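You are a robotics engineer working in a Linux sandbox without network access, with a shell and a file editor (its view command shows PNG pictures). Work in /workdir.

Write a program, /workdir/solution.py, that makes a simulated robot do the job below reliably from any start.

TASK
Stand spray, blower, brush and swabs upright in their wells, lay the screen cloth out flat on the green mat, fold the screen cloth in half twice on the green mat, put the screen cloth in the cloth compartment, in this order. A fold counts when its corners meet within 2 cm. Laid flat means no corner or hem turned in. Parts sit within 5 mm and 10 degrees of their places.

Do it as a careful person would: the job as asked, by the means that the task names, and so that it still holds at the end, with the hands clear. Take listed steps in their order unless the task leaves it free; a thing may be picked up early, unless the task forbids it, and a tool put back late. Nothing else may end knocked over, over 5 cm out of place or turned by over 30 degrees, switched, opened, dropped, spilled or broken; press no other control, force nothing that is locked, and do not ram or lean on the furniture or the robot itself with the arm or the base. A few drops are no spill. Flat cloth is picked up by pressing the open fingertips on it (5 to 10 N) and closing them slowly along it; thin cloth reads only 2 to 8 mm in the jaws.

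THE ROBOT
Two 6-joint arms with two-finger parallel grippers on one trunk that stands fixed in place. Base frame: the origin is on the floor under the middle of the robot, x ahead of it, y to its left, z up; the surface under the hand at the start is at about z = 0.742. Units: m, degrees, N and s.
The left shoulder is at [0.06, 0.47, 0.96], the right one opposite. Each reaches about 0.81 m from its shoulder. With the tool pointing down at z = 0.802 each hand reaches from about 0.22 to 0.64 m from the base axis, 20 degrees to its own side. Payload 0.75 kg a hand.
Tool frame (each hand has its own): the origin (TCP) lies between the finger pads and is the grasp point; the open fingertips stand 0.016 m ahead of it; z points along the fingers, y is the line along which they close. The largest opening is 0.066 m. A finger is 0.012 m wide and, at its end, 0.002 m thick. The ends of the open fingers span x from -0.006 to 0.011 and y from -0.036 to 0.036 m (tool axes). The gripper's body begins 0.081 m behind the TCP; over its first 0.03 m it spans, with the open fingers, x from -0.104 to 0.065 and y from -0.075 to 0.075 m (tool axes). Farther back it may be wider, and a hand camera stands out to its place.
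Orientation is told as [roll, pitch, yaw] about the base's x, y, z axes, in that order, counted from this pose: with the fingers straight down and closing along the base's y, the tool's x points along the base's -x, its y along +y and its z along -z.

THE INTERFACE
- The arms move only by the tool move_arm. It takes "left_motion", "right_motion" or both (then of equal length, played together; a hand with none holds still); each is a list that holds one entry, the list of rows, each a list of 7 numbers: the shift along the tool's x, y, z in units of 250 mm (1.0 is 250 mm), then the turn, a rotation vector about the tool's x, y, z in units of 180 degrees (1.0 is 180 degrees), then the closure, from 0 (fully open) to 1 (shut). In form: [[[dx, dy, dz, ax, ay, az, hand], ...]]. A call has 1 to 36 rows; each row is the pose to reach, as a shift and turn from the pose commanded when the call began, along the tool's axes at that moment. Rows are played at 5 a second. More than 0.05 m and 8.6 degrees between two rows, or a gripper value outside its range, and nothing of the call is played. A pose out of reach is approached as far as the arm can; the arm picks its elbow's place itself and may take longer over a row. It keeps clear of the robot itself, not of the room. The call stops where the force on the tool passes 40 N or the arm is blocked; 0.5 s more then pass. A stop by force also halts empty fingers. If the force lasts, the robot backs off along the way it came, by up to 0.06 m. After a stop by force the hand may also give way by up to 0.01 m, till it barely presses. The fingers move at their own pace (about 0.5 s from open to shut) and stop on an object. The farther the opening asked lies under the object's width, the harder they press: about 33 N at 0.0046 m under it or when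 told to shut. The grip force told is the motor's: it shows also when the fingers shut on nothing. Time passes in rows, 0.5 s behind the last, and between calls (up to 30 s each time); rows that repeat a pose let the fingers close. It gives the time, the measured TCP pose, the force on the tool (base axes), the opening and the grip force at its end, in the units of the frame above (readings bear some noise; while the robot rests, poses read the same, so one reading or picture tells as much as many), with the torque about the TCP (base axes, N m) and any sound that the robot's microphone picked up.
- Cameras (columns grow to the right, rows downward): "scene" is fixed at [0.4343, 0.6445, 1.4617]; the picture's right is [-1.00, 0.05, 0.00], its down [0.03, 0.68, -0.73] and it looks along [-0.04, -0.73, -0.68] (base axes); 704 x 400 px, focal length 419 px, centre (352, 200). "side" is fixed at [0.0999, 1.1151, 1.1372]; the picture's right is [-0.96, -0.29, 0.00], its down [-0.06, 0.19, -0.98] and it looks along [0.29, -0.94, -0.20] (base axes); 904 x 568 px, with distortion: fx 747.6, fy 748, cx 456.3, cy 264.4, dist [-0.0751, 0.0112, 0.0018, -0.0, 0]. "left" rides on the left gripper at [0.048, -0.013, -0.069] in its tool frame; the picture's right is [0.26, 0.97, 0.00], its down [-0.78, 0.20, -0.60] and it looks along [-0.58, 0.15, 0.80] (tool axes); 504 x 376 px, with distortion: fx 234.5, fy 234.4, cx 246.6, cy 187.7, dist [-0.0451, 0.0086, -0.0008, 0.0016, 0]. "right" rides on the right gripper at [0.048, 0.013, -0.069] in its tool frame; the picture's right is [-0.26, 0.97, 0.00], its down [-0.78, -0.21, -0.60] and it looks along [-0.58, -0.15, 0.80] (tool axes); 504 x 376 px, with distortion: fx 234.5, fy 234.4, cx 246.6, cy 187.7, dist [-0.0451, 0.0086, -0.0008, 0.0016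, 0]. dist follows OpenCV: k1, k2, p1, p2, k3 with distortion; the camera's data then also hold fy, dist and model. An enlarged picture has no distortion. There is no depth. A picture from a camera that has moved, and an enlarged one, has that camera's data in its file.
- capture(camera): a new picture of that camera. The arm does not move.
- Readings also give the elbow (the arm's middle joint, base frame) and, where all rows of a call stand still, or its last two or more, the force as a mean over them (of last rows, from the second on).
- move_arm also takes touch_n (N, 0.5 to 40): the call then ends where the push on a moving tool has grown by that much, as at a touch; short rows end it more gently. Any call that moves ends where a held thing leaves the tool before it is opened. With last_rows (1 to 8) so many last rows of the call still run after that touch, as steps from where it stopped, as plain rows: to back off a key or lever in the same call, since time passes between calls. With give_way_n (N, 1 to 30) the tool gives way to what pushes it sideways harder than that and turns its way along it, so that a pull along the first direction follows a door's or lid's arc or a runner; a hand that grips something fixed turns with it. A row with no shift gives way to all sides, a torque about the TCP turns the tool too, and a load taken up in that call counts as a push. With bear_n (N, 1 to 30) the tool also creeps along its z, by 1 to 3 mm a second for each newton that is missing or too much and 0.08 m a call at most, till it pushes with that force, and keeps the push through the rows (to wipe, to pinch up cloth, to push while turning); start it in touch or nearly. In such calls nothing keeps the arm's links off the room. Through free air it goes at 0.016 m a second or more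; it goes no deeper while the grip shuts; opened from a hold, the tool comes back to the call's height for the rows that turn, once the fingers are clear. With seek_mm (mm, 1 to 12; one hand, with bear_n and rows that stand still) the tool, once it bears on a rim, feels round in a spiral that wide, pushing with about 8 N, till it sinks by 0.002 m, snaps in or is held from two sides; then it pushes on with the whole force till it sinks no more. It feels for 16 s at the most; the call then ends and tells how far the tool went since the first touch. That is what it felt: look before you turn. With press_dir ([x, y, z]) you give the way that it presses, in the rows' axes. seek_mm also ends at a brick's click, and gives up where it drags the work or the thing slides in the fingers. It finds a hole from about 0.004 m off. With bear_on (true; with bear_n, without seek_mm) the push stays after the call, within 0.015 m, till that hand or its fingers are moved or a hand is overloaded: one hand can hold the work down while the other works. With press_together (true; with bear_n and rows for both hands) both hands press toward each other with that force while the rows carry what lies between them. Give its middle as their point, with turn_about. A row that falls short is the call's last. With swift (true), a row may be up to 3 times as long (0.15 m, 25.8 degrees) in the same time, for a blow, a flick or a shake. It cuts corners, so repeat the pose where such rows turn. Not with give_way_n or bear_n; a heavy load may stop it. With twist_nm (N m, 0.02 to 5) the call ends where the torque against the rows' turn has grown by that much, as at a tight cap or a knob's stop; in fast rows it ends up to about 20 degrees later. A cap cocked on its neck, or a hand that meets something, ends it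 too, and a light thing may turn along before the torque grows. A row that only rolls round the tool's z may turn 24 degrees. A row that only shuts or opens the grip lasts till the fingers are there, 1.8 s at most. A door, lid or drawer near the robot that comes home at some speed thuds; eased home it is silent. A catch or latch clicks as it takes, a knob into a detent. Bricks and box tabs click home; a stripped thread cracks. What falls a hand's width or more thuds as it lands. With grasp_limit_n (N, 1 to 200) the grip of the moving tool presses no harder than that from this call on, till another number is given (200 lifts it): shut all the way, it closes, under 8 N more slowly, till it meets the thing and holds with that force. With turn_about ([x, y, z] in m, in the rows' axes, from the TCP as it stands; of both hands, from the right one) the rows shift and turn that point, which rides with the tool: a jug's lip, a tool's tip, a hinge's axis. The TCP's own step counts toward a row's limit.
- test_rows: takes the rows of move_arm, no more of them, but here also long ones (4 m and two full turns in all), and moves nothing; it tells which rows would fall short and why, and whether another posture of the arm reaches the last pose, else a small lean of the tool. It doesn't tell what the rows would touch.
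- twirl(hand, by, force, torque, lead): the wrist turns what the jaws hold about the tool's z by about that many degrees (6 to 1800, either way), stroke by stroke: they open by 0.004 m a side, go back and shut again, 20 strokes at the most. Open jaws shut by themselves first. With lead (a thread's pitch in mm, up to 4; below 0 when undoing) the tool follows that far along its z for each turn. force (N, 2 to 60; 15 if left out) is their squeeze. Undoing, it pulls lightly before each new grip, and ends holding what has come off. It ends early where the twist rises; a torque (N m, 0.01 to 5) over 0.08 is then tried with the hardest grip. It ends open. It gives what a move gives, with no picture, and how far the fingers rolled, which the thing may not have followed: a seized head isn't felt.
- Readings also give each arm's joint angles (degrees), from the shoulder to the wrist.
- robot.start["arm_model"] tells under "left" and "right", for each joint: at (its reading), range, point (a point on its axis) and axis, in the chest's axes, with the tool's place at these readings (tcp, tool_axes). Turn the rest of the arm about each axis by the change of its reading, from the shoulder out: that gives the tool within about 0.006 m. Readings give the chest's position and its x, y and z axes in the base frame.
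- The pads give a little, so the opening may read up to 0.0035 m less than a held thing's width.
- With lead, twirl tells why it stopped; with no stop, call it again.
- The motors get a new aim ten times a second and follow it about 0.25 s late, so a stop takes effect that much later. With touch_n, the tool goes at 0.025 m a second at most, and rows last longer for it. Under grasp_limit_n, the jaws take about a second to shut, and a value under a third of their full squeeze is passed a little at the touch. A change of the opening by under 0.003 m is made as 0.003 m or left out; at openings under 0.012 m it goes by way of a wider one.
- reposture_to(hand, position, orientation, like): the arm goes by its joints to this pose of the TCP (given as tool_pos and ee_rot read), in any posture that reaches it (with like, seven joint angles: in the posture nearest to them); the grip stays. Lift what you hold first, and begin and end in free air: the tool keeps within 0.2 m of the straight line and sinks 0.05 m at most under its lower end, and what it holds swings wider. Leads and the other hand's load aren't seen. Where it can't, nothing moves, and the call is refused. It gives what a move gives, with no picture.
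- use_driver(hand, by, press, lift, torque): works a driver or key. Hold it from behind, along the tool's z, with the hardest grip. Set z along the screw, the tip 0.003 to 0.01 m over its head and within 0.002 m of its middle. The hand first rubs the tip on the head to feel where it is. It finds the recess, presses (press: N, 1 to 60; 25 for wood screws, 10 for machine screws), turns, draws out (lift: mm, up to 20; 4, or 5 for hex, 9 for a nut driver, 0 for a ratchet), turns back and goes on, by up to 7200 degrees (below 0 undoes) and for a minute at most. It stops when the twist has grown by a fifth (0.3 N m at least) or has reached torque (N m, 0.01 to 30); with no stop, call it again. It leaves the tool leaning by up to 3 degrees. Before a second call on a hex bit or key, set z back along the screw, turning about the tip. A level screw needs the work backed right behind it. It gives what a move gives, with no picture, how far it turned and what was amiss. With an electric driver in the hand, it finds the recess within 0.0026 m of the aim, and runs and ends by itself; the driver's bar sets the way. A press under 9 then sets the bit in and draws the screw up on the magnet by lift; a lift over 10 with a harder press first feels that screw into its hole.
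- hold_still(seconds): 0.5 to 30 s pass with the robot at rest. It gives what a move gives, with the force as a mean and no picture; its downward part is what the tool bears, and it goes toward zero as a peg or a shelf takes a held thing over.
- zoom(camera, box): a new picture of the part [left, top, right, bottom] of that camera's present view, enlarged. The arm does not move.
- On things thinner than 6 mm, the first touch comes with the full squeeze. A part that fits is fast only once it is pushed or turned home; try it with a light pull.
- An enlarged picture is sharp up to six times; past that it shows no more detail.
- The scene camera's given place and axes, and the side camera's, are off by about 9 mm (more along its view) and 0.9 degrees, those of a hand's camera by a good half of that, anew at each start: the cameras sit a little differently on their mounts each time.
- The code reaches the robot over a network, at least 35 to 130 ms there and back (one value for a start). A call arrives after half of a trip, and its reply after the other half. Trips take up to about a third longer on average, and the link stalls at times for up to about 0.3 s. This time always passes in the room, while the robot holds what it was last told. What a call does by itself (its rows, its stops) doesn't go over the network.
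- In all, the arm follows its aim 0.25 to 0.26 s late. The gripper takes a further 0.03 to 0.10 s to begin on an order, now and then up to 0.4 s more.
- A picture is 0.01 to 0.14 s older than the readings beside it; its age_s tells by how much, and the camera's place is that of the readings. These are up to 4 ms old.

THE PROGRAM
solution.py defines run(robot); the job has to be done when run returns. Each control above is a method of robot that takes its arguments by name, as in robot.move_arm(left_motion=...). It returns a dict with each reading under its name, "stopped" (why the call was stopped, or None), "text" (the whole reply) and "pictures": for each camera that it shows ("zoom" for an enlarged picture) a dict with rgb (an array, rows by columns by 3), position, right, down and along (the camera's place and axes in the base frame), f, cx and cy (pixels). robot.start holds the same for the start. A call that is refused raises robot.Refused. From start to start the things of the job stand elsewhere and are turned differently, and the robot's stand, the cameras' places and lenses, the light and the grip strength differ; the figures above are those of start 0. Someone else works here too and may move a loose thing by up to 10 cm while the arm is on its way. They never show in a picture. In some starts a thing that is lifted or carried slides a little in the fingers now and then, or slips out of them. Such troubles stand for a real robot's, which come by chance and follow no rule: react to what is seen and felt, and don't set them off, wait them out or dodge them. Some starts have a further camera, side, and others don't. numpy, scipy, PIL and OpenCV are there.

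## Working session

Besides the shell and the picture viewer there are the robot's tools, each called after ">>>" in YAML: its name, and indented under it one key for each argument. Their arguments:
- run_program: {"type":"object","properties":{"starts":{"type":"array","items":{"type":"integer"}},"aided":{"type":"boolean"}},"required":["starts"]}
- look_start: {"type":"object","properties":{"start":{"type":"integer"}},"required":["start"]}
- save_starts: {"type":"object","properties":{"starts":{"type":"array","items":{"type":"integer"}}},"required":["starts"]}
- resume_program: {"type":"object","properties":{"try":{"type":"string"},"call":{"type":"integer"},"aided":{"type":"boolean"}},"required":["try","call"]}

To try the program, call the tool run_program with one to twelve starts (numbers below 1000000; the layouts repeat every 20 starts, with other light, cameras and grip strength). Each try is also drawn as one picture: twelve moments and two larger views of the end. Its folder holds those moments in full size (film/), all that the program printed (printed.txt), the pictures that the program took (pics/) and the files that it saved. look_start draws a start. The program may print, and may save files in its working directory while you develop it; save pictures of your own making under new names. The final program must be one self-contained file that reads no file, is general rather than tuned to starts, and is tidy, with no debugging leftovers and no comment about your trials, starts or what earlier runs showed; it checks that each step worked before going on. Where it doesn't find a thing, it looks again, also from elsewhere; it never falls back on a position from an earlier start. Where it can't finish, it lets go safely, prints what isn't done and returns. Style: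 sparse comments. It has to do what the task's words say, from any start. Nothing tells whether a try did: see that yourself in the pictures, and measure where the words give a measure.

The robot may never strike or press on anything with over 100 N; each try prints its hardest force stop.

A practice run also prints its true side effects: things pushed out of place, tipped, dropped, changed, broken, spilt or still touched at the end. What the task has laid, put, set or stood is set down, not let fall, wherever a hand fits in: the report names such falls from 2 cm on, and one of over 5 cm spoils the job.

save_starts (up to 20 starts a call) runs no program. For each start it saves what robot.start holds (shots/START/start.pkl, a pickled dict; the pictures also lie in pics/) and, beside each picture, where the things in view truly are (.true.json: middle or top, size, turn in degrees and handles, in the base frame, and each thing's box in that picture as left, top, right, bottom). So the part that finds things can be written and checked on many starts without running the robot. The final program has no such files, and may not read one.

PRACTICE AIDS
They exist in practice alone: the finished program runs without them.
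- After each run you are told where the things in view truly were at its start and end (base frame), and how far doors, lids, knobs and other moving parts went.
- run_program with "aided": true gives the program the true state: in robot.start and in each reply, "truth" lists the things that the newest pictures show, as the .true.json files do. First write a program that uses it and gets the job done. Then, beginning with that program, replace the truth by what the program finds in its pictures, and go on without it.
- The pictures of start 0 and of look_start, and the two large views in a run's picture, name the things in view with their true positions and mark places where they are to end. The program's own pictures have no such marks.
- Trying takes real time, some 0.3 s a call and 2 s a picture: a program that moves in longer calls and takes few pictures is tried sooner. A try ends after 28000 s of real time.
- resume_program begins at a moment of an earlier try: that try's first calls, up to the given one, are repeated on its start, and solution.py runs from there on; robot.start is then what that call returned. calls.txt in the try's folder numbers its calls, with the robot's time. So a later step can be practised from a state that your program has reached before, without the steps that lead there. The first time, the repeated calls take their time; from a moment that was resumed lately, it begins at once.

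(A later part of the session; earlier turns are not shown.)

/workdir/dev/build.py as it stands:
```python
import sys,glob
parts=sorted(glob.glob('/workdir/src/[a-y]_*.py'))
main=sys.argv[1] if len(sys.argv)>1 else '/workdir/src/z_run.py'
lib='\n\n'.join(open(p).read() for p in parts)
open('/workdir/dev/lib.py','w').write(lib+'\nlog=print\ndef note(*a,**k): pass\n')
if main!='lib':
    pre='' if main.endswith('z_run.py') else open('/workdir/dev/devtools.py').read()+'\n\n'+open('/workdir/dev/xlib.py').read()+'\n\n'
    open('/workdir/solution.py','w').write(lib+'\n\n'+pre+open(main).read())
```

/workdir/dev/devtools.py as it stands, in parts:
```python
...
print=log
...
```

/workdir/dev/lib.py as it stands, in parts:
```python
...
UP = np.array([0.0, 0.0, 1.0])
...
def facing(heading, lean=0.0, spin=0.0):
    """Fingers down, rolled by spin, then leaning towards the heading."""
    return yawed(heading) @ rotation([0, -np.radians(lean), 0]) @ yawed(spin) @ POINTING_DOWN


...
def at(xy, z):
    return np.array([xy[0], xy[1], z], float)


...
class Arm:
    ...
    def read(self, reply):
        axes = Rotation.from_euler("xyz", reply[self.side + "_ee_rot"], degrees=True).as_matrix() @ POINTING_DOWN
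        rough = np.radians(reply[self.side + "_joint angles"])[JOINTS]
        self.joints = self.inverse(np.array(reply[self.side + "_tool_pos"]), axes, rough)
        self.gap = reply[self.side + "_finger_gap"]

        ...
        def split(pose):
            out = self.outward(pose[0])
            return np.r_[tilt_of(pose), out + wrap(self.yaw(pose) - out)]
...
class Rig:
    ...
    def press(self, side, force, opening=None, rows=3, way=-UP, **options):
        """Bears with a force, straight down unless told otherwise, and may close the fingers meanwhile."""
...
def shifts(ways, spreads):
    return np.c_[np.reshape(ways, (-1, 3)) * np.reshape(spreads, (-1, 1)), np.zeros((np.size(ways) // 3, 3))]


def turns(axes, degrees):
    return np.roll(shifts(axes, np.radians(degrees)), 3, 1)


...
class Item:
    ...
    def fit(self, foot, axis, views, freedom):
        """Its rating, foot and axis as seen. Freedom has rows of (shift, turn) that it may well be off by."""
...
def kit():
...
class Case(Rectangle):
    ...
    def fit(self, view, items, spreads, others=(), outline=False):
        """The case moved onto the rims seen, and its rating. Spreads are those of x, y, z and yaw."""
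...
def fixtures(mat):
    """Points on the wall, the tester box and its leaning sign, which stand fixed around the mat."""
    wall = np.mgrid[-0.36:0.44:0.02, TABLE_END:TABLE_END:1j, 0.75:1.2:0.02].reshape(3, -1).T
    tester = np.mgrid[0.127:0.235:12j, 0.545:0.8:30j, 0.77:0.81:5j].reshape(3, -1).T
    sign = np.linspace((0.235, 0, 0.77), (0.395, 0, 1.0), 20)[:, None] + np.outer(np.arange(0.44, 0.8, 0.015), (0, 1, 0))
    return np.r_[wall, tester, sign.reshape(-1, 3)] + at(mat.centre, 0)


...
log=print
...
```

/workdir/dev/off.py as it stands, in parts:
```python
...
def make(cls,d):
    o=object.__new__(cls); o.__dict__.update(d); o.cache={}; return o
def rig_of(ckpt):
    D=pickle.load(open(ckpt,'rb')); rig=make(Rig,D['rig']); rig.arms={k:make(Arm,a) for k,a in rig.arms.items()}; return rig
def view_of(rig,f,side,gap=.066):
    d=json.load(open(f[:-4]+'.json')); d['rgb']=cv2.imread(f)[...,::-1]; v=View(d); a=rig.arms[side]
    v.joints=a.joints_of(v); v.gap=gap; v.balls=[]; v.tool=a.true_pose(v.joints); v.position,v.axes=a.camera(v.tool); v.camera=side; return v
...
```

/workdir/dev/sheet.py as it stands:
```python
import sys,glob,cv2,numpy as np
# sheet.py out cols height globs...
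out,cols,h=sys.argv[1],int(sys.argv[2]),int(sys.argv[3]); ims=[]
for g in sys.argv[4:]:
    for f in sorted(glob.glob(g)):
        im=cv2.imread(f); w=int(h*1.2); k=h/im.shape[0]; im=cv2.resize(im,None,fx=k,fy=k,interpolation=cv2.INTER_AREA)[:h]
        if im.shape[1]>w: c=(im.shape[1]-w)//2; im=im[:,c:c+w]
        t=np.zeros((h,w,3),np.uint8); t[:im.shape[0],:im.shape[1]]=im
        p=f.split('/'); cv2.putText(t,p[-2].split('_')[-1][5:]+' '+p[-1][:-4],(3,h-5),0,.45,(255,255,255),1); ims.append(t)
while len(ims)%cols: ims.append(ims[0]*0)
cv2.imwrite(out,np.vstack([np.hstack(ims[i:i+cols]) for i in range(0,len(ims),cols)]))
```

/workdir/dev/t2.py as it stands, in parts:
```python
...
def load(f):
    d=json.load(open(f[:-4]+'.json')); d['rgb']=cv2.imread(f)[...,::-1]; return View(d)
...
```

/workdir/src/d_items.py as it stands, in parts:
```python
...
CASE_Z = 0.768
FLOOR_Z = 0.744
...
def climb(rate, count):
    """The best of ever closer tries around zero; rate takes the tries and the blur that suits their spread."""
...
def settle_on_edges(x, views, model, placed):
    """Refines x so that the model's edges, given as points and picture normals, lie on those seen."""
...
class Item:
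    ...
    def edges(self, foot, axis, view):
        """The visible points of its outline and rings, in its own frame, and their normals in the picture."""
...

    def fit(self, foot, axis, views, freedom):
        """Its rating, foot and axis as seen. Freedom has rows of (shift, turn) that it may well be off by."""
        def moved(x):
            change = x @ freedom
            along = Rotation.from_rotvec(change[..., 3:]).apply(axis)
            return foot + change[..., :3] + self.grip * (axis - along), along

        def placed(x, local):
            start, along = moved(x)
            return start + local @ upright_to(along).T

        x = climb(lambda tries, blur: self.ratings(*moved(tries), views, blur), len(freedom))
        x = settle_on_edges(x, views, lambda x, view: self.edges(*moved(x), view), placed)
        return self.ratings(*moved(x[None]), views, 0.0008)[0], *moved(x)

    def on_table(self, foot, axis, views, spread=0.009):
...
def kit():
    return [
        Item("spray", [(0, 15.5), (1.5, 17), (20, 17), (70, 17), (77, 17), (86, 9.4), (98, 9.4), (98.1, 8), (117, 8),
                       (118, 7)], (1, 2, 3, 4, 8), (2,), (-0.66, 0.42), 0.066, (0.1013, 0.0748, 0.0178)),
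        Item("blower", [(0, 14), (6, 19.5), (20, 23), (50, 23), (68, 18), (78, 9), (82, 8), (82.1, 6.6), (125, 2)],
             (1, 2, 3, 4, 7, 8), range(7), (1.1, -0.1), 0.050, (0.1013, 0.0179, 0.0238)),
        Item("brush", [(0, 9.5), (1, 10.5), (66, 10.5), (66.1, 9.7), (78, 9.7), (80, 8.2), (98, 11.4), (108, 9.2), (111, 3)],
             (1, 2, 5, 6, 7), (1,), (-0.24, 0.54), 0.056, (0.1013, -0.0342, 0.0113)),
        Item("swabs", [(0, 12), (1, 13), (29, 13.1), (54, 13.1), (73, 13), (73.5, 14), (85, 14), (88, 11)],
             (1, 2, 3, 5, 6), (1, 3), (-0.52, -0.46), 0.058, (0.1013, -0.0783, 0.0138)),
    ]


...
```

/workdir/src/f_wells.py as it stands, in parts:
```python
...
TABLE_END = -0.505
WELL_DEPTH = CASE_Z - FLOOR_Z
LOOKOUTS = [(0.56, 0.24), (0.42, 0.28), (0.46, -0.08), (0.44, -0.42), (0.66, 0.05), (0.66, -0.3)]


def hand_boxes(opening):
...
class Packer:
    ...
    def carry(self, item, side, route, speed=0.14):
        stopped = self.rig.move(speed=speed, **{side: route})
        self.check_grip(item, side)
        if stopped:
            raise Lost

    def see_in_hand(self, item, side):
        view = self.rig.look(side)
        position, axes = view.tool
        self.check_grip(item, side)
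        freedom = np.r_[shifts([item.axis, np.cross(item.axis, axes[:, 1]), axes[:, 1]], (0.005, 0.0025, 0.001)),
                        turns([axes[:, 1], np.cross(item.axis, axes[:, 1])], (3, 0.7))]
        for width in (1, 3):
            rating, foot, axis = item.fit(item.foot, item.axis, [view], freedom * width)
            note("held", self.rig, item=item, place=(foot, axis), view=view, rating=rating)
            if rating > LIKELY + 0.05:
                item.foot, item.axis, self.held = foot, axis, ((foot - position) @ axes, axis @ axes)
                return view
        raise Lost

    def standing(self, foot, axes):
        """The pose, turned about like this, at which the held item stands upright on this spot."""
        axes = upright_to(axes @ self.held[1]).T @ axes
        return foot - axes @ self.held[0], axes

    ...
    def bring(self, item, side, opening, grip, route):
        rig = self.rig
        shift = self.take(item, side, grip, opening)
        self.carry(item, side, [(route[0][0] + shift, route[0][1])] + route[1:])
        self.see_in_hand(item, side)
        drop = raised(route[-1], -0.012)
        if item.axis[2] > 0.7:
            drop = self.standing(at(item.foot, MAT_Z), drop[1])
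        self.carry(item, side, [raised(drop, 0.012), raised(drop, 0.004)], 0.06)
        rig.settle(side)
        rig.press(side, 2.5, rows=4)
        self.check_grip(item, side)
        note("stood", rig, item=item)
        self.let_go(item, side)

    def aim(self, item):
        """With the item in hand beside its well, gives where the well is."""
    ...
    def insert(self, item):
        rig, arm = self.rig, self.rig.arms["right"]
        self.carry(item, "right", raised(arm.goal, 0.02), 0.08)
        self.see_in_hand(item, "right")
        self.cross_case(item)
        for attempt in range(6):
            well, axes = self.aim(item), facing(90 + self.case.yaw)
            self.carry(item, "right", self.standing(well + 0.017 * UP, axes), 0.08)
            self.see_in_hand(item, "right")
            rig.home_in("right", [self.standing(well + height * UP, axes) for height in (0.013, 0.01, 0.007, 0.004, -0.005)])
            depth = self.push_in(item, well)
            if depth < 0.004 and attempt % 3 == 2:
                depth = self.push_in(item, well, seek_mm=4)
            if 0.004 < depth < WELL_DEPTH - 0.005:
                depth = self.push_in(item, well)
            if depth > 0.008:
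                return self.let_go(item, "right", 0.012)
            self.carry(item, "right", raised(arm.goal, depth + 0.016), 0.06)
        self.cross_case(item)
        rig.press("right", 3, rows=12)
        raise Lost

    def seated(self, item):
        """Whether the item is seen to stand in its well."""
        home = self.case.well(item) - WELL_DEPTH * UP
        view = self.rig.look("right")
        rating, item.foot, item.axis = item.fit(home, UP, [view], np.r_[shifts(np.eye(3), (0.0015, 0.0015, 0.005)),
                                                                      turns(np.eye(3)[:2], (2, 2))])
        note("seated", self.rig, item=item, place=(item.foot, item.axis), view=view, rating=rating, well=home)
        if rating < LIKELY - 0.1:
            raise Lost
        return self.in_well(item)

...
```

View /workdir/tmp/m1.png

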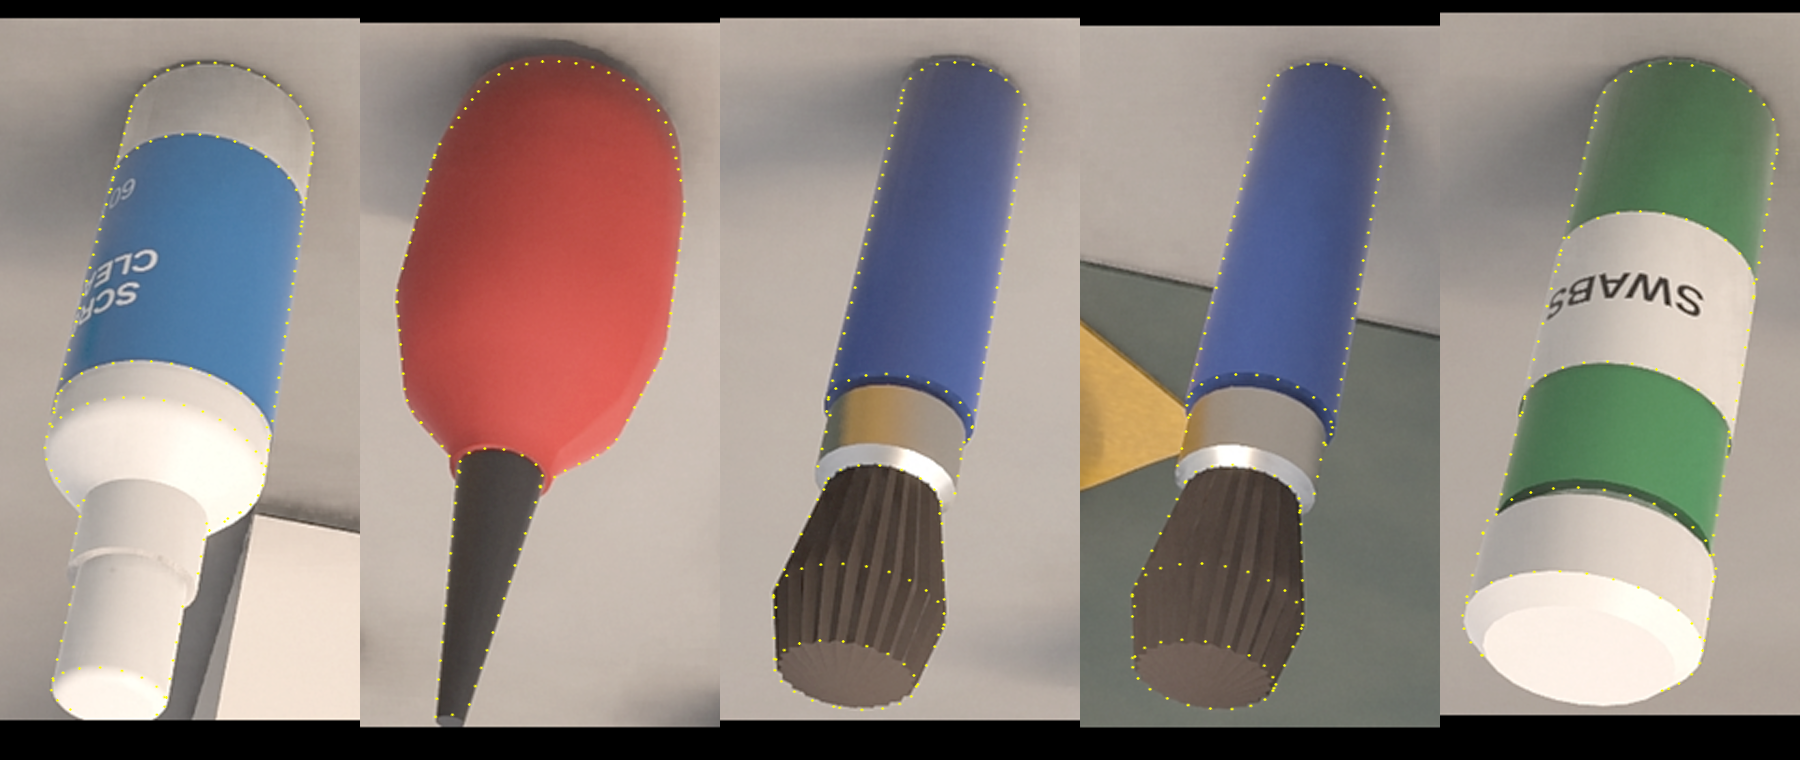

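```bash
cd /workdir && cat > dev/t18.py <<'EOF'
from off import *
import re
# collect held views of the right hand with the grip-time prior
out=[]
for run in sorted(glob.glob('/workdir/runs/035_start2[12468]')):
    rig=rig_of(run+'/cal.ckpt'); pics=sorted(glob.glob(run+'/pics/*_right.png')); small=[cv2.resize(cv2.imread(f),(63,47),interpolation=cv2.INTER_AREA).astype(float) for f in pics]
    side=None
    for l in open(run+'/log.txt'):
        if l.startswith('gripped'):
            w=l.split(); side=w[2]; gap=float(w[3]); a=re.findall(r'array\(\[(.*?)\]',l); held=[np.array([float(x) for x in q.split(',')]) for q in a]
            if side=='right': out.append((run[-2:],w[1],held,[]))
        m=re.match(r'(n\d+)_(held|in) (\w+)',l)
        if m and side=='right':
            if m[2]=='in': out[-1][3].append(None); continue
            im=cv2.resize(cv2.imread('%s/%s_held_%s.png'%(run,m[1],m[3])),(63,47),interpolation=cv2.INTER_AREA)
            f=pics[int(np.argmin([abs(im-s).mean() for s in small]))]
            v=view_of(rig,f,'right',gap); v.tag=m[1]; v.true=re.search(r'true \[.*?\] (\d+)',l)[1]; out[-1][3].append(v.__dict__)
pickle.dump(out,open('/workdir/tmp/held.pkl','wb'))
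EOF
cat > dev/t19.py <<'EOF'
from off import *
K={i.name:i for i in kit()}
for run,name,held,views in pickle.load(open('/workdir/tmp/held.pkl','rb')):
    if len(sys.argv)>1 and name not in sys.argv[1:]: continue
    it=K[name]; row=[]; h=held
    for d in views[:9]:
        if d is None: row.append('|in|'); continue
        v=make(View,d); p,R=v.tool; foot,axis=p+R@h[0],R@h[1]
        freedom=np.r_[shifts([axis,np.cross(axis,R[:,1]),R[:,1]],(0.005,0.0025,0.001)),turns([R[:,1],np.cross(axis,R[:,1])],(3,0.7))]
        r,foot,axis=it.fit(foot,axis,[v],freedom)
        h=((foot-p)@R,axis@R); q=h[0]*1000
        row.append('%4.1f %4.1f %4.1f t%3.0f(%s) r%2.0f'%(q[0]-(q[2]-held[0][2]*1000)*-.33,q[1],q[2],np.degrees(h[1][0]),v.true,r*100))
    print(run,name[:3],(held[0]*1000).round(0),*row,sep=' ; ')
EOF
cd dev && python3 t18.py && python3 t19.py | cut -c1-200
```

```text
21 ; spr ; [ 1. -1. 66.] ;  2.8 -0.2 69.4 t -0(0) r86 ;  2.4  0.6 67.0 t  0(0) r88 ;  2.9  0.1 67.7 t -0(1) r73 ; |in| ;  2.4  0.7 66.9 t  0(0) r87 ;  2.9  0.3 67.5 t  0(1) r74 ; |in|
21 ; blo ; [ 0.  1. 51.] ;  1.1  0.6 52.7 t -0(1) r98 ;  1.5  0.5 52.8 t -1(0) r99 ;  1.8  1.1 52.9 t -1(0) r100 ; |in|
21 ; bru ; [ 1.  1. 56.] ;  1.1  1.2 56.9 t -1(1) r81 ;  1.3  1.1 57.2 t -1(1) r81 ;  2.4  1.2 57.4 t -2(1) r85 ; |in|
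21 ; swa ; [ 2.  1. 58.] ;  3.1  0.4 58.8 t -1(0) r82 ;  3.2  0.1 58.1 t -1(1) r75 ;  3.5  0.4 58.0 t -1(1) r69 ; |in|
22 ; spr ; [-0. -0. 66.] ; -2.2  0.5 65.8 t  1(1) r89 ; -2.3  0.8 66.1 t  1(0) r88 ; -2.0  0.5 65.8 t  1(0) r78 ; |in|
22 ; blo ; [ 1.  1. 49.] ;  0.1  0.4 51.5 t  0(0) r93 ;  0.0  0.2 51.5 t  0(0) r98 ;  0.0  0.4 51.5 t  0(1) r95 ; |in|
22 ; bru ; [-1. -1. 54.] ; -1.9 -0.1 53.9 t  0(1) r79 ; -1.9 -0.3 53.8 t  0(0) r81 ; -1.1 -0.1 52.9 t  0(0) r81 ; |in|
22 ; swa ; [ 1. -0. 59.] ; -0.7  0.4 58.2 t  0(0) r81 ; -0.6 -0.0 60.1 t -0(0) r76 ; -0.1  0.4 60.4 t -0(0) r70 ; |in|
24 ; spr ; [ 1. -0. 66.] ;  0.2  0.7 66.2 t  0(0) r88 ; -0.2  1.6 64.5 t  1(0) r88 ; -0.1  1.4 64.6 t  1(1) r79 ; |in|
24 ; blo ; [ 1.  0. 51.] ; -0.1  0.6 51.0 t  0(0) r97 ; -0.3  0.4 50.9 t  0(1) r100 ; -0.3  0.5 50.8 t  0(1) r98 ; |in|
24 ; bru ; [ 1.  1. 58.] ;  1.6  1.4 56.6 t -1(2) r77 ;  1.4  1.8 54.5 t -0(1) r81 ;  2.5  2.0 54.1 t -1(3) r78 ; |in| ;  1.5  1.4 54.1 t -1(5) r83 ; -0.5  1.7 54.2 t  0(4) r77 ; |in| ;  1.7  1.3 54.2
24 ; swa ; [ 1. -1. 60.] ;  1.0 -0.1 59.2 t -1(1) r84 ;  1.3 -0.5 59.2 t -1(1) r76 ;  1.4  0.1 58.5 t -1(1) r77 ; |in|
26 ; spr ; [ 1. -0. 66.] ; -0.6  0.2 67.3 t  1(1) r88 ; -0.6  0.2 66.7 t  1(0) r89 ; -0.6  0.2 66.0 t  1(1) r78 ; |in|
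26 ; blo ; [-0. -1. 49.] ; -0.4  0.4 49.0 t  1(0) r98 ;  1.8  0.3 52.6 t -1(2) r100 ;  2.3  0.5 52.7 t -1(1) r100 ; |in|
26 ; bru ; [ 1. -0. 56.] ; -0.8  0.6 52.9 t  1(1) r80 ; -0.7  0.7 52.2 t  1(1) r82 ; -0.2  0.6 53.7 t -1(1) r83 ; |in|
26 ; swa ; [-1.  0. 57.] ; -2.3  0.9 56.1 t  0(0) r84 ; -2.3  0.9 56.0 t  0(0) r75 ; -2.0  0.9 56.2 t  0(0) r77 ; |in|
28 ; spr ; [ 2.  0. 67.] ; -0.4  0.7 68.5 t  1(0) r86 ; -0.0  0.3 69.0 t  0(1) r87 ; -0.1  0.5 68.8 t  0(1) r79 ; |in| ; -0.0  0.5 69.0 t  0(1) r86 ; -0.0  0.6 67.3 t  1(1) r77 ; |in| ; |in|
28 ; blo ; [ 2. -0. 51.] ;  0.7  0.6 52.1 t -0(0) r96 ;  0.8  0.3 52.2 t -0(0) r98 ;  1.5  0.5 52.1 t -1(0) r97 ; |in|
28 ; bru ; [-0. -0. 56.] ; -2.0 -0.4 56.8 t -1(1) r80 ; -1.8 -0.4 57.4 t -1(1) r83 ; -0.5 -0.3 57.5 t -2(1) r84 ; |in| ; -1.9 -0.1 56.8 t -1(0) r82 ; -1.2 -0.0 56.8 t -1(1) r83 ; |in| ; |in|
28 ; swa ; [ 0. -1. 57.] ; -1.1 -0.2 58.2 t -1(1) r81 ; -1.3 -0.3 58.2 t -1(0) r72 ; -0.6 -0.0 58.1 t -1(1) r74 ; |in|
```

```bash
cd /workdir && python3 - <<'EOF'
p='src/d_items.py'; s=open(p).read()
s=s.replace('''        x = climb(lambda tries, blur: self.ratings(*moved(tries), views, blur), len(freedom))
        x = settle_on_edges(x, views, lambda x, view: self.edges(*moved(x), view), placed)
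        return self.ratings(*moved(x[None]), views, 0.0008)[0], *moved(x)
''','''        starts = np.zeros(len(freedom)), climb(lambda tries, blur: self.ratings(*moved(tries), views, blur), len(freedom))
        ends = np.array([settle_on_edges(x, views, lambda x, view: self.edges(*moved(x), view), placed) for x in starts])
        ratings = np.array([self.ratings(*moved(x[None]), views, 0.0008)[0] for x in ends])
        best = np.argmax(ratings - 0.01 * (ends ** 2).sum(1))
        return ratings[best], *moved(ends[best])
''')
s=s.replace("(1, 2, 5, 6, 7), (1,)","(1, 3, 4, 5, 7), (1,)")
open(p,'w').write(s)
p='src/f_wells.py'; s=open(p).read()
s=s.replace('''        for attempt in range(6):
            well, axes = self.aim(item), facing(90 + self.case.yaw)
            self.carry(item, "right", self.standing(well + 0.017 * UP, axes), 0.08)
            self.see_in_hand(item, "right")
''','''        for attempt, aside in enumerate(TRIES):
            well, axes = self.aim(item) + at(aside, 0), facing(90 + self.case.yaw)
            self.carry(item, "right", self.standing(well + 0.017 * UP, axes), 0.08)
''')
s=s.replace('''WELL_DEPTH = CASE_Z - FLOOR_Z
''','''WELL_DEPTH = CASE_Z - FLOOR_Z
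# How far aside each try at a well aims; every third also feels round for it.
TRIES = [(0, 0), (0, 0), (0, 0), (0, 0.002), (0, -0.002), (0, 0), (0.002, 0), (-0.002, 0), (0, 0)]
''')
s=s.replace("rig.press(side, 2.5, rows=4)","rig.press(side, 3, rows=6)")
open(p,'w').write(s)
EOF
python3 dev/build.py lib; cd dev; python3 t19.py brush | cut -c1-260; cd ..; cat dev/old_flatten.py dev/x9.py dev/x10.py dev/x13.py dev/x14.py
```

```text
21 ; bru ; [ 1.  1. 56.] ;  1.0  1.1 57.2 t -1(1) r86 ;  1.2  1.1 57.2 t -1(1) r85 ;  2.9  1.3 57.2 t -2(1) r89 ; |in|
22 ; bru ; [-1. -1. 54.] ; -2.0 -0.0 53.7 t  1(1) r78 ; -1.9 -0.2 54.1 t -0(0) r85 ; -0.9 -0.2 53.9 t -1(0) r85 ; |in|
24 ; bru ; [ 1.  1. 58.] ; -1.1 -0.5 57.0 t  1(2) r78 ; -2.8 -0.6 54.1 t  3(1) r80 ; -5.2 -0.5 53.7 t  4(3) r79 ; |in| ; -3.4 -1.4 53.6 t  3(5) r83 ; -2.2 -1.4 53.7 t  2(4) r79 ; |in| ; -3.1 -1.5 53.8 t  3(4) r81 ; -2.3 -1.6 53.8 t  2(4) r78
26 ; bru ; [ 1. -0. 56.] ; -0.7  0.7 53.4 t  0(1) r86 ; -0.6  0.5 53.5 t -0(1) r86 ; -0.2  0.7 53.4 t -0(1) r87 ; |in|
28 ; bru ; [-0. -0. 56.] ; -2.0 -0.3 56.9 t -1(1) r83 ; -1.9 -0.4 57.4 t -1(1) r84 ; -0.9 -0.5 57.7 t -2(1) r85 ; |in| ; -1.9 -0.2 57.0 t -1(0) r85 ; -1.3 -0.1 57.3 t -1(1) r85 ; |in| ; |in|
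# ---------------------------------------------------------------- handling the cloth

class Lost(Exception):
    """What a hand should hold is not in it."""


def holds(rig, side):
    return rig.arms[side].gap > 0.0006


def carry(rig, speed=0.17, relax=True, **routes):
    if rig.move(speed=speed, relax=relax, **routes) or not all(holds(rig, side) for side in routes):
        raise Lost


def raised(pose, height):
    return pose[0] + height * UP, pose[1]


def tip_of(pose):
    return pose[0] + TIP * pose[1][:, 2]


def pinch(rig, poses, opening=PINCH, force=7):
    """Presses the open fingertips on the cloth at these poses and closes them along it."""
    rig.move(speed=0.22, closures=dict.fromkeys(poses, 1 - opening / JAW),
             **{side: [rig.arms[side].above(pose, 0.12), raised(pose, 0.04)] for side, pose in poses.items()})
    rig.settle(*poses, within=0.002)
    rig.move(speed=0.08, relax=False, **{side: raised(pose, 0.002) for side, pose in poses.items()})
    for side in poses:
        rig.press(side, force)
        rig.press(side, force, 0.0, rows=6)
    if not all(holds(rig, side) for side in poses):
        raise Lost


def let_go(rig, opening=PINCH):
    """Lowers whatever the hands hold, opens them and lifts them off."""
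    sides = [side for side, arm in rig.arms.items() if arm.closure > 0.9]
    for side in sides:
        arm = rig.arms[side]
        if holds(rig, side) and tip_of(arm.goal)[2] > MAT_Z + 0.05:
            rig.move(**{side: arm.reach(at(arm.goal[0], MAT_Z + 0.04), arm.yaw(arm.goal), ahead=TIP) or arm.goal})
    if sides:
        rig.jaws(dict.fromkeys(sides, opening), rows=4)
        rig.lift(*sides)


def best_route(arm, spot, closing, keys):
    """Poses for a pinch and for key points (point, turn) after it, with the least lean; or None."""
    routes = []
    for yaw in (closing - 90, closing + 90):
        route = [arm.level(at(spot, CLOTH_Z), yaw)] + [arm.reach(p, yaw + turn, ahead=TIP) for p, turn in keys]
        if all(route):
            rolls = np.array([wrap(arm.yaw(pose) - arm.outward(pose[0])) for pose in route])
            if abs(np.diff(rolls)).max(initial=0) < 150:
                routes.append((abs(rolls).max() + 2 * lean_of(route[0]), route))
    return min(routes, key=lambda r: r[0])[1] if routes else None


def draw_out(rig, mat, vertex, side):
    """Lifts the cloth by one point and drags it out on the mat, so that its farthest corner trails."""
    arm, sign = rig.arms[side], 1 if side == "left" else -1
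    end = np.array([mat.centre[0] - 0.06, 0.24 if side == "left" else -0.275])
    start = end - [0.03, 0.36 * sign]
    for swing in (0, 20, -20, 45, -45, 70, -70, 90):
        closing = bearing(vertex.inward) + 90 + swing
        spot = vertex.spot(closing)
        for turn in (wrap(-90 * sign - bearing(vertex.inward)), 0):
            route = best_route(arm, spot, closing, [(at(spot, 0.9), 0), (at((spot + start) / 2, 1.1), turn / 2),
                                                    (at(start, 1.14), turn), (at(end + [0, -0.03 * sign], 0.775), turn),
                                                    (at(end, 0.755), turn)])
            if route:
                other = HANDS[side == "left"]
                rig.park(other)
                pinch(rig, {side: route[0]})
                carry(rig, speed=0.2, **{side: route[1:]})
                return end
    return None


def pair_plan(rig, mat, spots, closings, body, held=None):
    """Routes that take the cloth at two spots, hang it up and lay it down across the mat."""
    line = spots["left"] - spots["right"]
    turn = wrap(mat.yaw + 90 - bearing(line))
    way = 1 if (body - spots["right"]) @ left_of(line) > 0 else -1
    fingers = {side: spots[side] + np.outer((-1, 1), towards(closings[side])) * PINCH / 2 for side in HANDS}
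    half = norm(fingers["left"][:, None] - fingers["right"]).min() / 2 + SLACK
    near, left = -mat.size[0] / 2 + 0.025, mat.size[1] / 2 - 0.025
    last = near + CLOTH - 0.025 if way > 0 else near + 0.025
    first = near - 0.045 if way > 0 else near + CLOTH + 0.02
    routes = {}
    for side, sign in zip(HANDS, (1, -1)):
        y = left - CLOTH / 2 + sign * half
        start = mat.point([first, y])
        drawn = (spots["left"] + spots["right"]) / 2 + sign * half * unit(line)
        keys = [(at(drawn, 0.84), 0), (at((drawn + start) / 2, 1.0), turn / 2), (at(start, MAT_Z + CLOTH + 0.01), turn),
                (at(mat.point([last - way * 0.04, y]), MAT_Z + 0.03), turn), (at(mat.point([last, y]), MAT_Z + 0.008), turn)]
        arm = rig.arms[side]
        if side == held:
            routes[side] = [arm.goal] + [arm.reach(p, arm.yaw(arm.goal) + t, ahead=TIP) for p, t in keys]
        else:
            routes[side] = best_route(arm, spots[side], closings[side], keys)
        if not routes[side] or not all(routes[side]):
            return None
    return routes


def lay(rig, routes, held=None):
    pinch(rig, {side: route[0] for side, route in routes.items() if side != held})
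    carry(rig, **{side: route[1:3] + route[3:4] for side, route in routes.items()})
    note("hung", rig)
    carry(rig, speed=0.14, **{side: route[4:] for side, route in routes.items()})
    note("laid", rig)
    let_go(rig)


def widen(rig, mat, side, anchor):
    """With one corner held and the cloth drawn out, takes the end of a trailing edge and spreads the cloth."""
    other, arm = HANDS[side == "left"], rig.arms[side]
    sheet = see_cloth(rig, anchor + [0, -0.2 if side == "left" else 0.2], [other], 0.44)
    note("kite", rig, sheet)
    tip = max(sheet.vertices, key=lambda v: norm(v.point - anchor))
    if norm(tip.point - anchor) < 0.335:
        return tip.point
    axis = unit(tip.point - anchor)
    later = sheet.outline[(sheet.outline - anchor) @ axis > 0.2]
    wide = (later - anchor) @ left_of(axis)
    shoulders = [np.flatnonzero(norm(sheet.outline - later[k]) == 0)[0] for k in (wide.argmin(), wide.argmax())]
    for index in sorted(shoulders, key=lambda k: -norm(sheet.outline[k] - tip.point)):
        vertex = Vertex(sheet.outline, index)
        for swing in (0, 25, -25, 50, -50, 90):
            closing = bearing(vertex.inward) + swing
            spots = {side: anchor, other: vertex.spot(closing)}
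            routes = pair_plan(rig, mat, spots, {side: arm.yaw(arm.goal) + 90, other: closing}, tip.point, side)
            if routes:
                lay(rig, routes, side)
                return None
    return tip.point


def corner_pairs(sheet):
    """Pairs of vertices that look like the two ends of one edge, the likeliest first."""
    pairs = []
    for a, b in itertools.permutations(sheet.vertices, 2):
        line = a.point - b.point
        if line[1] > -0.05 and CLOTH - 0.06 < norm(line) < CLOTH + 0.015:
            bent = sum(np.degrees(np.arccos(max(min(e @ unit(way), 1) for e in v.edges))) for v, way in ((a, -line), (b, line)))
            flaw = a.flaw + b.flaw + bent / 30 + abs(norm(line) - CLOTH) / 0.04
            if flaw < 4:
                pairs.append((flaw + 0.5 * (1 - unit(line)[1]), a, b))
    return [pair[1:] for pair in sorted(pairs, key=lambda pair: pair[0])]


def lay_by_corners(rig, mat, sheet):
    for pair in corner_pairs(sheet):
        line = bearing(pair[0].point - pair[1].point)
        for swings in itertools.product(*CLOSINGS):
            closings = {side: line + swing for side, swing in zip(HANDS, swings)}
            if VARIANT == 0:
                closings = {side: bearing(v.inward) + 90 + swing for side, v, swing in zip(HANDS, pair, swings)}
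            spots = {side: v.spot(closings[side]) for side, v in zip(HANDS, pair)}
            routes = pair_plan(rig, mat, spots, closings, sheet.centre)
            if routes:
                print("corners", [v.point for v in pair], [round(v.flaw, 2) for v in pair], swings)
                lay(rig, routes)
                return True
    return False


def flatten(rig, mat):
    around, trailing = mat.point([-0.06, 0.2]), None
    for _ in range(ROUNDS):
        sheet = see_cloth(rig, around)
        note("look", rig, sheet)
        if sheet.fills((CLOTH, CLOTH), 0.012):
            return sheet
        around = mat.point([-0.02, 0.04])
        try:
            if lay_by_corners(rig, mat, sheet):
                continue
            def doubt(choice):
                vertex, side = choice
                known = trailing is not None and norm(vertex.point - trailing) < 0.04
                return vertex.flaw - 8 * norm(vertex.point - sheet.centre) - 3 * known + DEV_LEFT * (side == "left")
            for vertex, side in sorted(itertools.product(sheet.vertices, HANDS), key=doubt):
                anchor = draw_out(rig, mat, vertex, side)
                if anchor is not None:
                    print("drawn", side, vertex.point, round(vertex.flaw, 2))
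                    trailing = widen(rig, mat, side, anchor)
                    break
        except Lost:
            print("lost")
        let_go(rig)
    raise GiveUp("the cloth could not be laid flat")
def run(robot):
  try:
    rig,th=adopt(robot,'/workdir/runs/011_start17/cal.ckpt',125); mat=th['mat']; L,R=rig.arms['left'],rig.arms['right']
    let_go(rig)
    for k,(inner,zrel,fwd) in enumerate([(.025,.006,0),(.025,.025,0),(.025,.006,.03)]):
        sheet=see_cloth(rig,mat.point([-.02,.04])); note('look',rig,sheet)
        pair=[min(sheet.vertices,key=lambda v:v.point@[1,-sg]+.03*v.flaw) for sg in (1,-1)]
        sp={s:edge_spot(v,w.point-v.point,inner,.05) for s,v,w in zip(HANDS,pair,pair[::-1])}
        poses={s:any_level(rig.arms[s],*sp[s]) for s in HANDS}
        yaw={s:rig.arms[s].yaw(poses[s]) for s in HANDS}; yaw={s:90*np.sign(y) for s,y in yaw.items()}
        pinch2(rig,poses,.05); forces(rig,'pinched')
        half=min(.125,norm(sp['left'][0]-sp['right'][0])/2); yc=-.1; ys={'left':yc+half,'right':yc-half}
        key=lambda x,z:{s:a.reach(np.array([x,ys[s],z]),yaw[s],ahead=TIP) for s,a in rig.arms.items()}
        carry(rig,**{s:[raised(poses[s],.06),key(.36,1.05)[s]] for s in HANDS})
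        box=np.array([[x,y,z] for x in (.32,.4) for y in (-.28,.08) for z in (.74,1.08)])
        forces(rig,'up'); rig.press('right',2,rows=15,way=np.array([0,-1.,0])); forces(rig,'stretch'); note('taut',rig,pts=box)
        half=(tip_of(L.pose)[1]-tip_of(R.pose)[1])/2-.001; ys={'left':yc+half,'right':yc-half}
        carry(rig,**key(.235,1.035))
        carry(rig,speed=.14,**{s:[key(.30,1.005)[s],key(.54,.79)[s],key(.575,MAT_Z+zrel)[s]] for s in HANDS}); forces(rig,'laid'); note('laid',rig)
        rig.jaws(dict.fromkeys(HANDS,.03),3)
        if fwd: rig.move(speed=.08,**key(.575+fwd,MAT_Z+.004))
        rig.lift(*HANDS)
    note('end',rig,see_cloth(rig,mat.point([-.02,.04]))); checkpoint('end',rig,mat=mat)
  except Exception: log(traceback.format_exc())
def run(robot):
  try:
    rig,th=adopt(robot,'/workdir/runs/011_start17/cal.ckpt',176); mat=th['mat']; L,R=rig.arms['left'],rig.arms['right']
    sheet=see_cloth(rig,mat.point([-.02,.0])); note('look',rig,sheet)
    near=[min(sheet.vertices,key=lambda v:v.point@[1,-sg]+.03*v.flaw) for sg in (1,-1)]
    far=[min(sheet.vertices,key=lambda v:v.point@[-1,-sg]+.03*v.flaw) for sg in (1,-1)]
    log([v.point for v in near+far])
    sp={s:edge_spot(v,w.point-v.point,.022,.044) for s,v,w in zip(HANDS,near,near[::-1])}
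    poses={s:any_level(rig.arms[s],*sp[s]) for s in HANDS}
    pinch2(rig,poses,.044); rig.jaws(dict.fromkeys(HANDS,0.0),2); forces(rig,'pinched')
    routes={}
    for s,a,b in zip(HANDS,near,far):
        arm=rig.arms[s]; yaw=arm.yaw(poses[s]); start=sp[s][0]; way=unit(b.point-a.point)
        side=(start-a.point)@left_of(way)*left_of(way)
        end=b.point+side-way*.02
        routes[s]=[arm.reach(at(start+(end-start)*k,MAT_Z+z),yaw,ahead=TIP) for k,z in ((.1,.04),(.42,.125),(.58,.125),(.93,.04),(1,.018))]
    carry(rig,speed=.1,**{s:r[:3] for s,r in routes.items()}); note('mid',rig)
    carry(rig,speed=.1,**{s:r[3:] for s,r in routes.items()}); rig.settle(*HANDS); forces(rig,'over'); note('over',rig)
    rig.jaws(dict.fromkeys(HANDS,.03),3); rig.lift(*HANDS)
    sheet=see_cloth(rig,mat.point([.04,.0]),distance=.4); note('half',rig,sheet); checkpoint('half',rig,mat=mat)
    rig.park('left')
    c=sheet.box.corners(); a=(c[0]+c[1])/2; b=(c[2]+c[3])/2; way=unit(b-a); log(a,b)
    pose=any_level(R,a+way*.003,bearing(way))
    pinch2(rig,{'right':pose},.05); rig.jaws({'right':0.0},2); forces(rig,'pinched')
    yaw=R.yaw(pose); start=a+way*.003; end=b-way*.022
    r=[R.reach(at(start+(end-start)*k,MAT_Z+z),yaw,ahead=TIP) for k,z in ((.1,.04),(.42,.125),(.58,.125),(.93,.04),(1,.018))]
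    box=np.array([[x,y,z] for x in (.42,.62) for y in (-.27,.06) for z in (.74,.88)])
    carry(rig,speed=.1,right=r[:3]); note('mid',rig,pts=box)
    carry(rig,speed=.1,right=r[3:4]); note('mid',rig,pts=box)
    carry(rig,speed=.1,right=r[4:]); rig.settle('right'); forces(rig,'over'); note('over',rig,pts=box)
    rig.jaws({'right':.03},3); rig.lift('right')
    sheet=see_cloth(rig,mat.point([.04,.07]),distance=.35); note('quarter',rig,sheet); checkpoint('quarter',rig,mat=mat)
  except Exception: log(traceback.format_exc())
def run(robot):
  try:
    rig,th=restore('/workdir/runs/019_start17/half.ckpt',robot); mat=th['mat']; L,R=rig.arms['left'],rig.arms['right']
    opening,dx,tilt=[(.05,0.0,3),(.038,.005,3),(.044,.022,3)][variant()]; out=.006; force=7
    rig.park('left')
    a=np.array([.515+dx,-.254]); b=np.array([.507+dx,.040]); way=unit(b-a)
    start=a+way*(opening/2-out)
    pose=any_level(R,start,bearing(way)); t=tip_of(pose); ax=rotation([np.radians(tilt),0,0])@pose[1]; pose=(t-TIP*ax[:,2],ax)
    touch(rig,'right',pose,opening,force); scoop(rig,'right',way,opening/2,force)
    start=tip_of(R.pose)[:2]; depth=(start-a)@way; log('depth',depth)
    yaw=R.yaw(pose); end=b-way*depth
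    r=[R.reach(at(start+(end-start)*k,MAT_Z+z),yaw,ahead=TIP) for k,z in ((.1,.04),(.42,.11),(.58,.11),(.93,.045),(1,.025))]
    box=np.array([[x,y,z] for x in (.42,.62) for y in (-.27,.06) for z in (.74,.88)])
    carry(rig,speed=.1,right=r[:3]); note('mid',rig,pts=box)
    carry(rig,speed=.1,right=r[3:]); forces(rig,'over'); note('over',rig,pts=box)
    rig.jaws({'right':.045},3); rig.lift('right')
    sheet=see_cloth(rig,mat.point([.04,.07]),['right'],distance=.35); note('quarter',rig,sheet); checkpoint('quarter',rig,mat=mat)
    rig.park('right'); note('end',rig,pts=np.array([[x,y,.75] for x in (.42,.62) for y in (-.13,.06)]))
  except Exception: log(traceback.format_exc())
def run(robot):
  try:
    rig,th=restore('/workdir/runs/028_start17/quarter.ckpt',robot); mat=th['mat']; L,R=rig.arms['left'],rig.arms['right']
    v=variant()
    sheet=see_cloth(rig,mat.point([.04,.07]),['right'],distance=.35); c=sheet.box.corners(); a=(c[0]+c[1])/2; way=unit(c[3]-c[0]); log(c)
    yaw=scoop_at(rig,'right',a,way,.05); s=tip_of(R.pose); depth=(s[:2]-a)@way; log(depth)
    P=lambda x,y,z:R.reach(np.array([x,y,z]),yaw,ahead=TIP)
    ye=-.455-.076+depth
    box=np.array([[x,y,z] for x in (.29,.49) for y in (-.56,-.33) for z in (.74,.88)])
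    if v==0:
        carry(rig,speed=.1,right=[P(s[0],s[1],.79),P(s[0],s[1]+.04,.87),P(s[0],s[1]+.04,.93)]); note('up',rig)
        carry(rig,speed=.12,right=[P(.386,-.395,.93),P(.386,-.395,.885)]); note('hung',rig,pts=box)
        carry(rig,speed=.08,right=[P(.386,-.42,.85),P(.386,ye+.015,.79),P(.386,ye,.77)]); note('laid',rig,pts=box)
    else:
        carry(rig,speed=.1,right=[P(s[0],s[1],.78),P(.386,-.2,.82),P(.386,-.33,.83)]); note('up',rig)
        carry(rig,speed=.08,right=[P(.386,-.44,.83)]); note('hung',rig,pts=box)
        carry(rig,speed=.08,right=[P(.386,ye,.80),P(.386,ye,.77)]); note('laid',rig,pts=box)
    rig.jaws({'right':.04},3); rig.lift('right')
    rig.move(right=rig.vantage('right',np.array([.386,-.455,.744]),.3)); save('n09_hand.png',rig.look('right').rgb); note('end',rig,pts=box)
  except Exception: log(traceback.format_exc())
```

```bash
cd /workdir && python3 - <<'EOF'
p='src/d_items.py'; s=open(p).read()
s=s.replace("def fit(self, foot, axis, views, freedom):","def fit(self, foot, axis, views, freedom, trust=0.0):")
s=s.replace("best = np.argmax(ratings - 0.01 * (ends ** 2).sum(1))","best = np.argmax(ratings - 0.01 * (ends ** 2).sum(1) + [trust, 0])")
open(p,'w').write(s)
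p='src/f_wells.py'; s=open(p).read()
s=s.replace("[view], freedom * width)","[view], freedom * width, 0.06)")
s=s.replace("""turns(np.eye(3)[:2], (2, 2))])""","""turns(np.eye(3)[:2], (2, 2))], 0.06)""")
open(p,'w').write(s)
EOF
sed -i 's/it.fit(foot,axis,\[v\],freedom)/it.fit(foot,axis,[v],freedom,.06)/' dev/t19.py; python3 dev/build.py lib; cd dev; python3 t19.py brush spray | cut -c1-260
```

```text
21 ; spr ; [ 1. -1. 66.] ;  2.8 -0.2 69.4 t -0(0) r86 ;  2.7  0.4 68.0 t  0(0) r86 ;  2.7  0.4 67.6 t  0(1) r73 ; |in| ;  2.5  0.6 67.3 t  0(0) r87 ;  2.9  0.4 67.4 t -0(1) r74 ; |in|
21 ; bru ; [ 1.  1. 56.] ;  1.0  1.1 57.2 t -1(1) r86 ;  1.2  1.0 57.3 t -1(1) r85 ;  1.9  0.9 57.3 t -2(1) r87 ; |in|
22 ; spr ; [-0. -0. 66.] ; -2.0  0.4 65.8 t  1(1) r88 ; -2.0  0.7 65.8 t  1(0) r88 ; -1.9  0.4 65.8 t  1(0) r79 ; |in|
22 ; bru ; [-1. -1. 54.] ; -2.0  0.0 54.0 t  0(1) r78 ; -2.0 -0.1 54.1 t  0(0) r78 ; -1.0 -0.0 54.2 t -0(0) r80 ; |in|
24 ; spr ; [ 1. -0. 66.] ;  0.2  0.6 65.7 t  0(0) r88 ;  0.2  1.0 65.6 t  0(0) r88 ;  0.2  1.2 65.2 t  0(1) r75 ; |in|
24 ; bru ; [ 1.  1. 58.] ;  1.7  1.3 57.3 t -1(2) r72 ;  1.9  1.1 57.7 t -1(1) r73 ;  2.8  1.5 57.4 t -2(3) r69 ; |in| ;  1.6  1.3 54.1 t -1(5) r86 ;  2.0  1.0 54.0 t -1(4) r81 ; |in| ;  1.4  0.9 54.0 t -1(4) r85 ;  1.5  0.8 54.0 t -1(4) r83
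26 ; spr ; [ 1. -0. 66.] ; -0.9  0.1 65.3 t  1(1) r86 ; -0.6  0.2 66.3 t  1(0) r89 ; -0.6  0.2 65.8 t  1(1) r78 ; |in|
26 ; bru ; [ 1. -0. 56.] ; -0.7  0.7 53.4 t  0(1) r86 ; -0.6  0.5 53.5 t -0(1) r86 ; -0.2  0.6 53.6 t -1(1) r87 ; |in|
28 ; spr ; [ 2.  0. 67.] ; -0.2  0.5 67.2 t  1(0) r85 ; -0.1  0.7 67.6 t  0(1) r85 ; -0.2  0.5 67.3 t  1(1) r78 ; |in| ; -0.2  0.8 67.5 t  1(1) r84 ; -0.1  0.6 67.2 t  1(1) r77 ; |in| ; |in|
28 ; bru ; [-0. -0. 56.] ; -1.3  0.2 56.5 t -0(1) r80 ; -1.9 -0.3 56.7 t  0(1) r83 ; -0.8 -0.2 56.4 t -1(1) r87 ; |in| ; -0.5 -0.5 56.4 t -1(0) r83 ; -1.2  0.0 56.4 t -0(1) r87 ; |in| ; |in|
```

```bash
cd /workdir
ls runs/011_start0/n*.png runs/011_start17/n*.png | xargs -n1 basename | tr '\n' ' '; python3 dev/sheet.py tmp/m1.png 8 200 'runs/011_start0/n*[ke].png' 'runs/011_start2/n*[ke].png' 'runs/011_start3/n*[ke].png' 'runs/011_start7/n*[ke].png' 'runs/011_start8/n*[ke].png' 'runs/011_start12/n*[ke].png' 'runs/011_start13/n*[ke].png' 'runs/011_start17/n*[ke].png'; python3 -c "
import cv2; print(cv2.imread('/workdir/tmp/m1.png').shape)"
```

```text
n01_look.png n02_kite.png n03_look.png n04_look.png n05_look.png n06_kite.png n01_look.png n02_kite.png n03_look.png n04_kite.png n05_look.png n06_hung.png n07_laid.png n08_look.png n09_hung.png n10_laid.png (1400, 1920, 3)
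```

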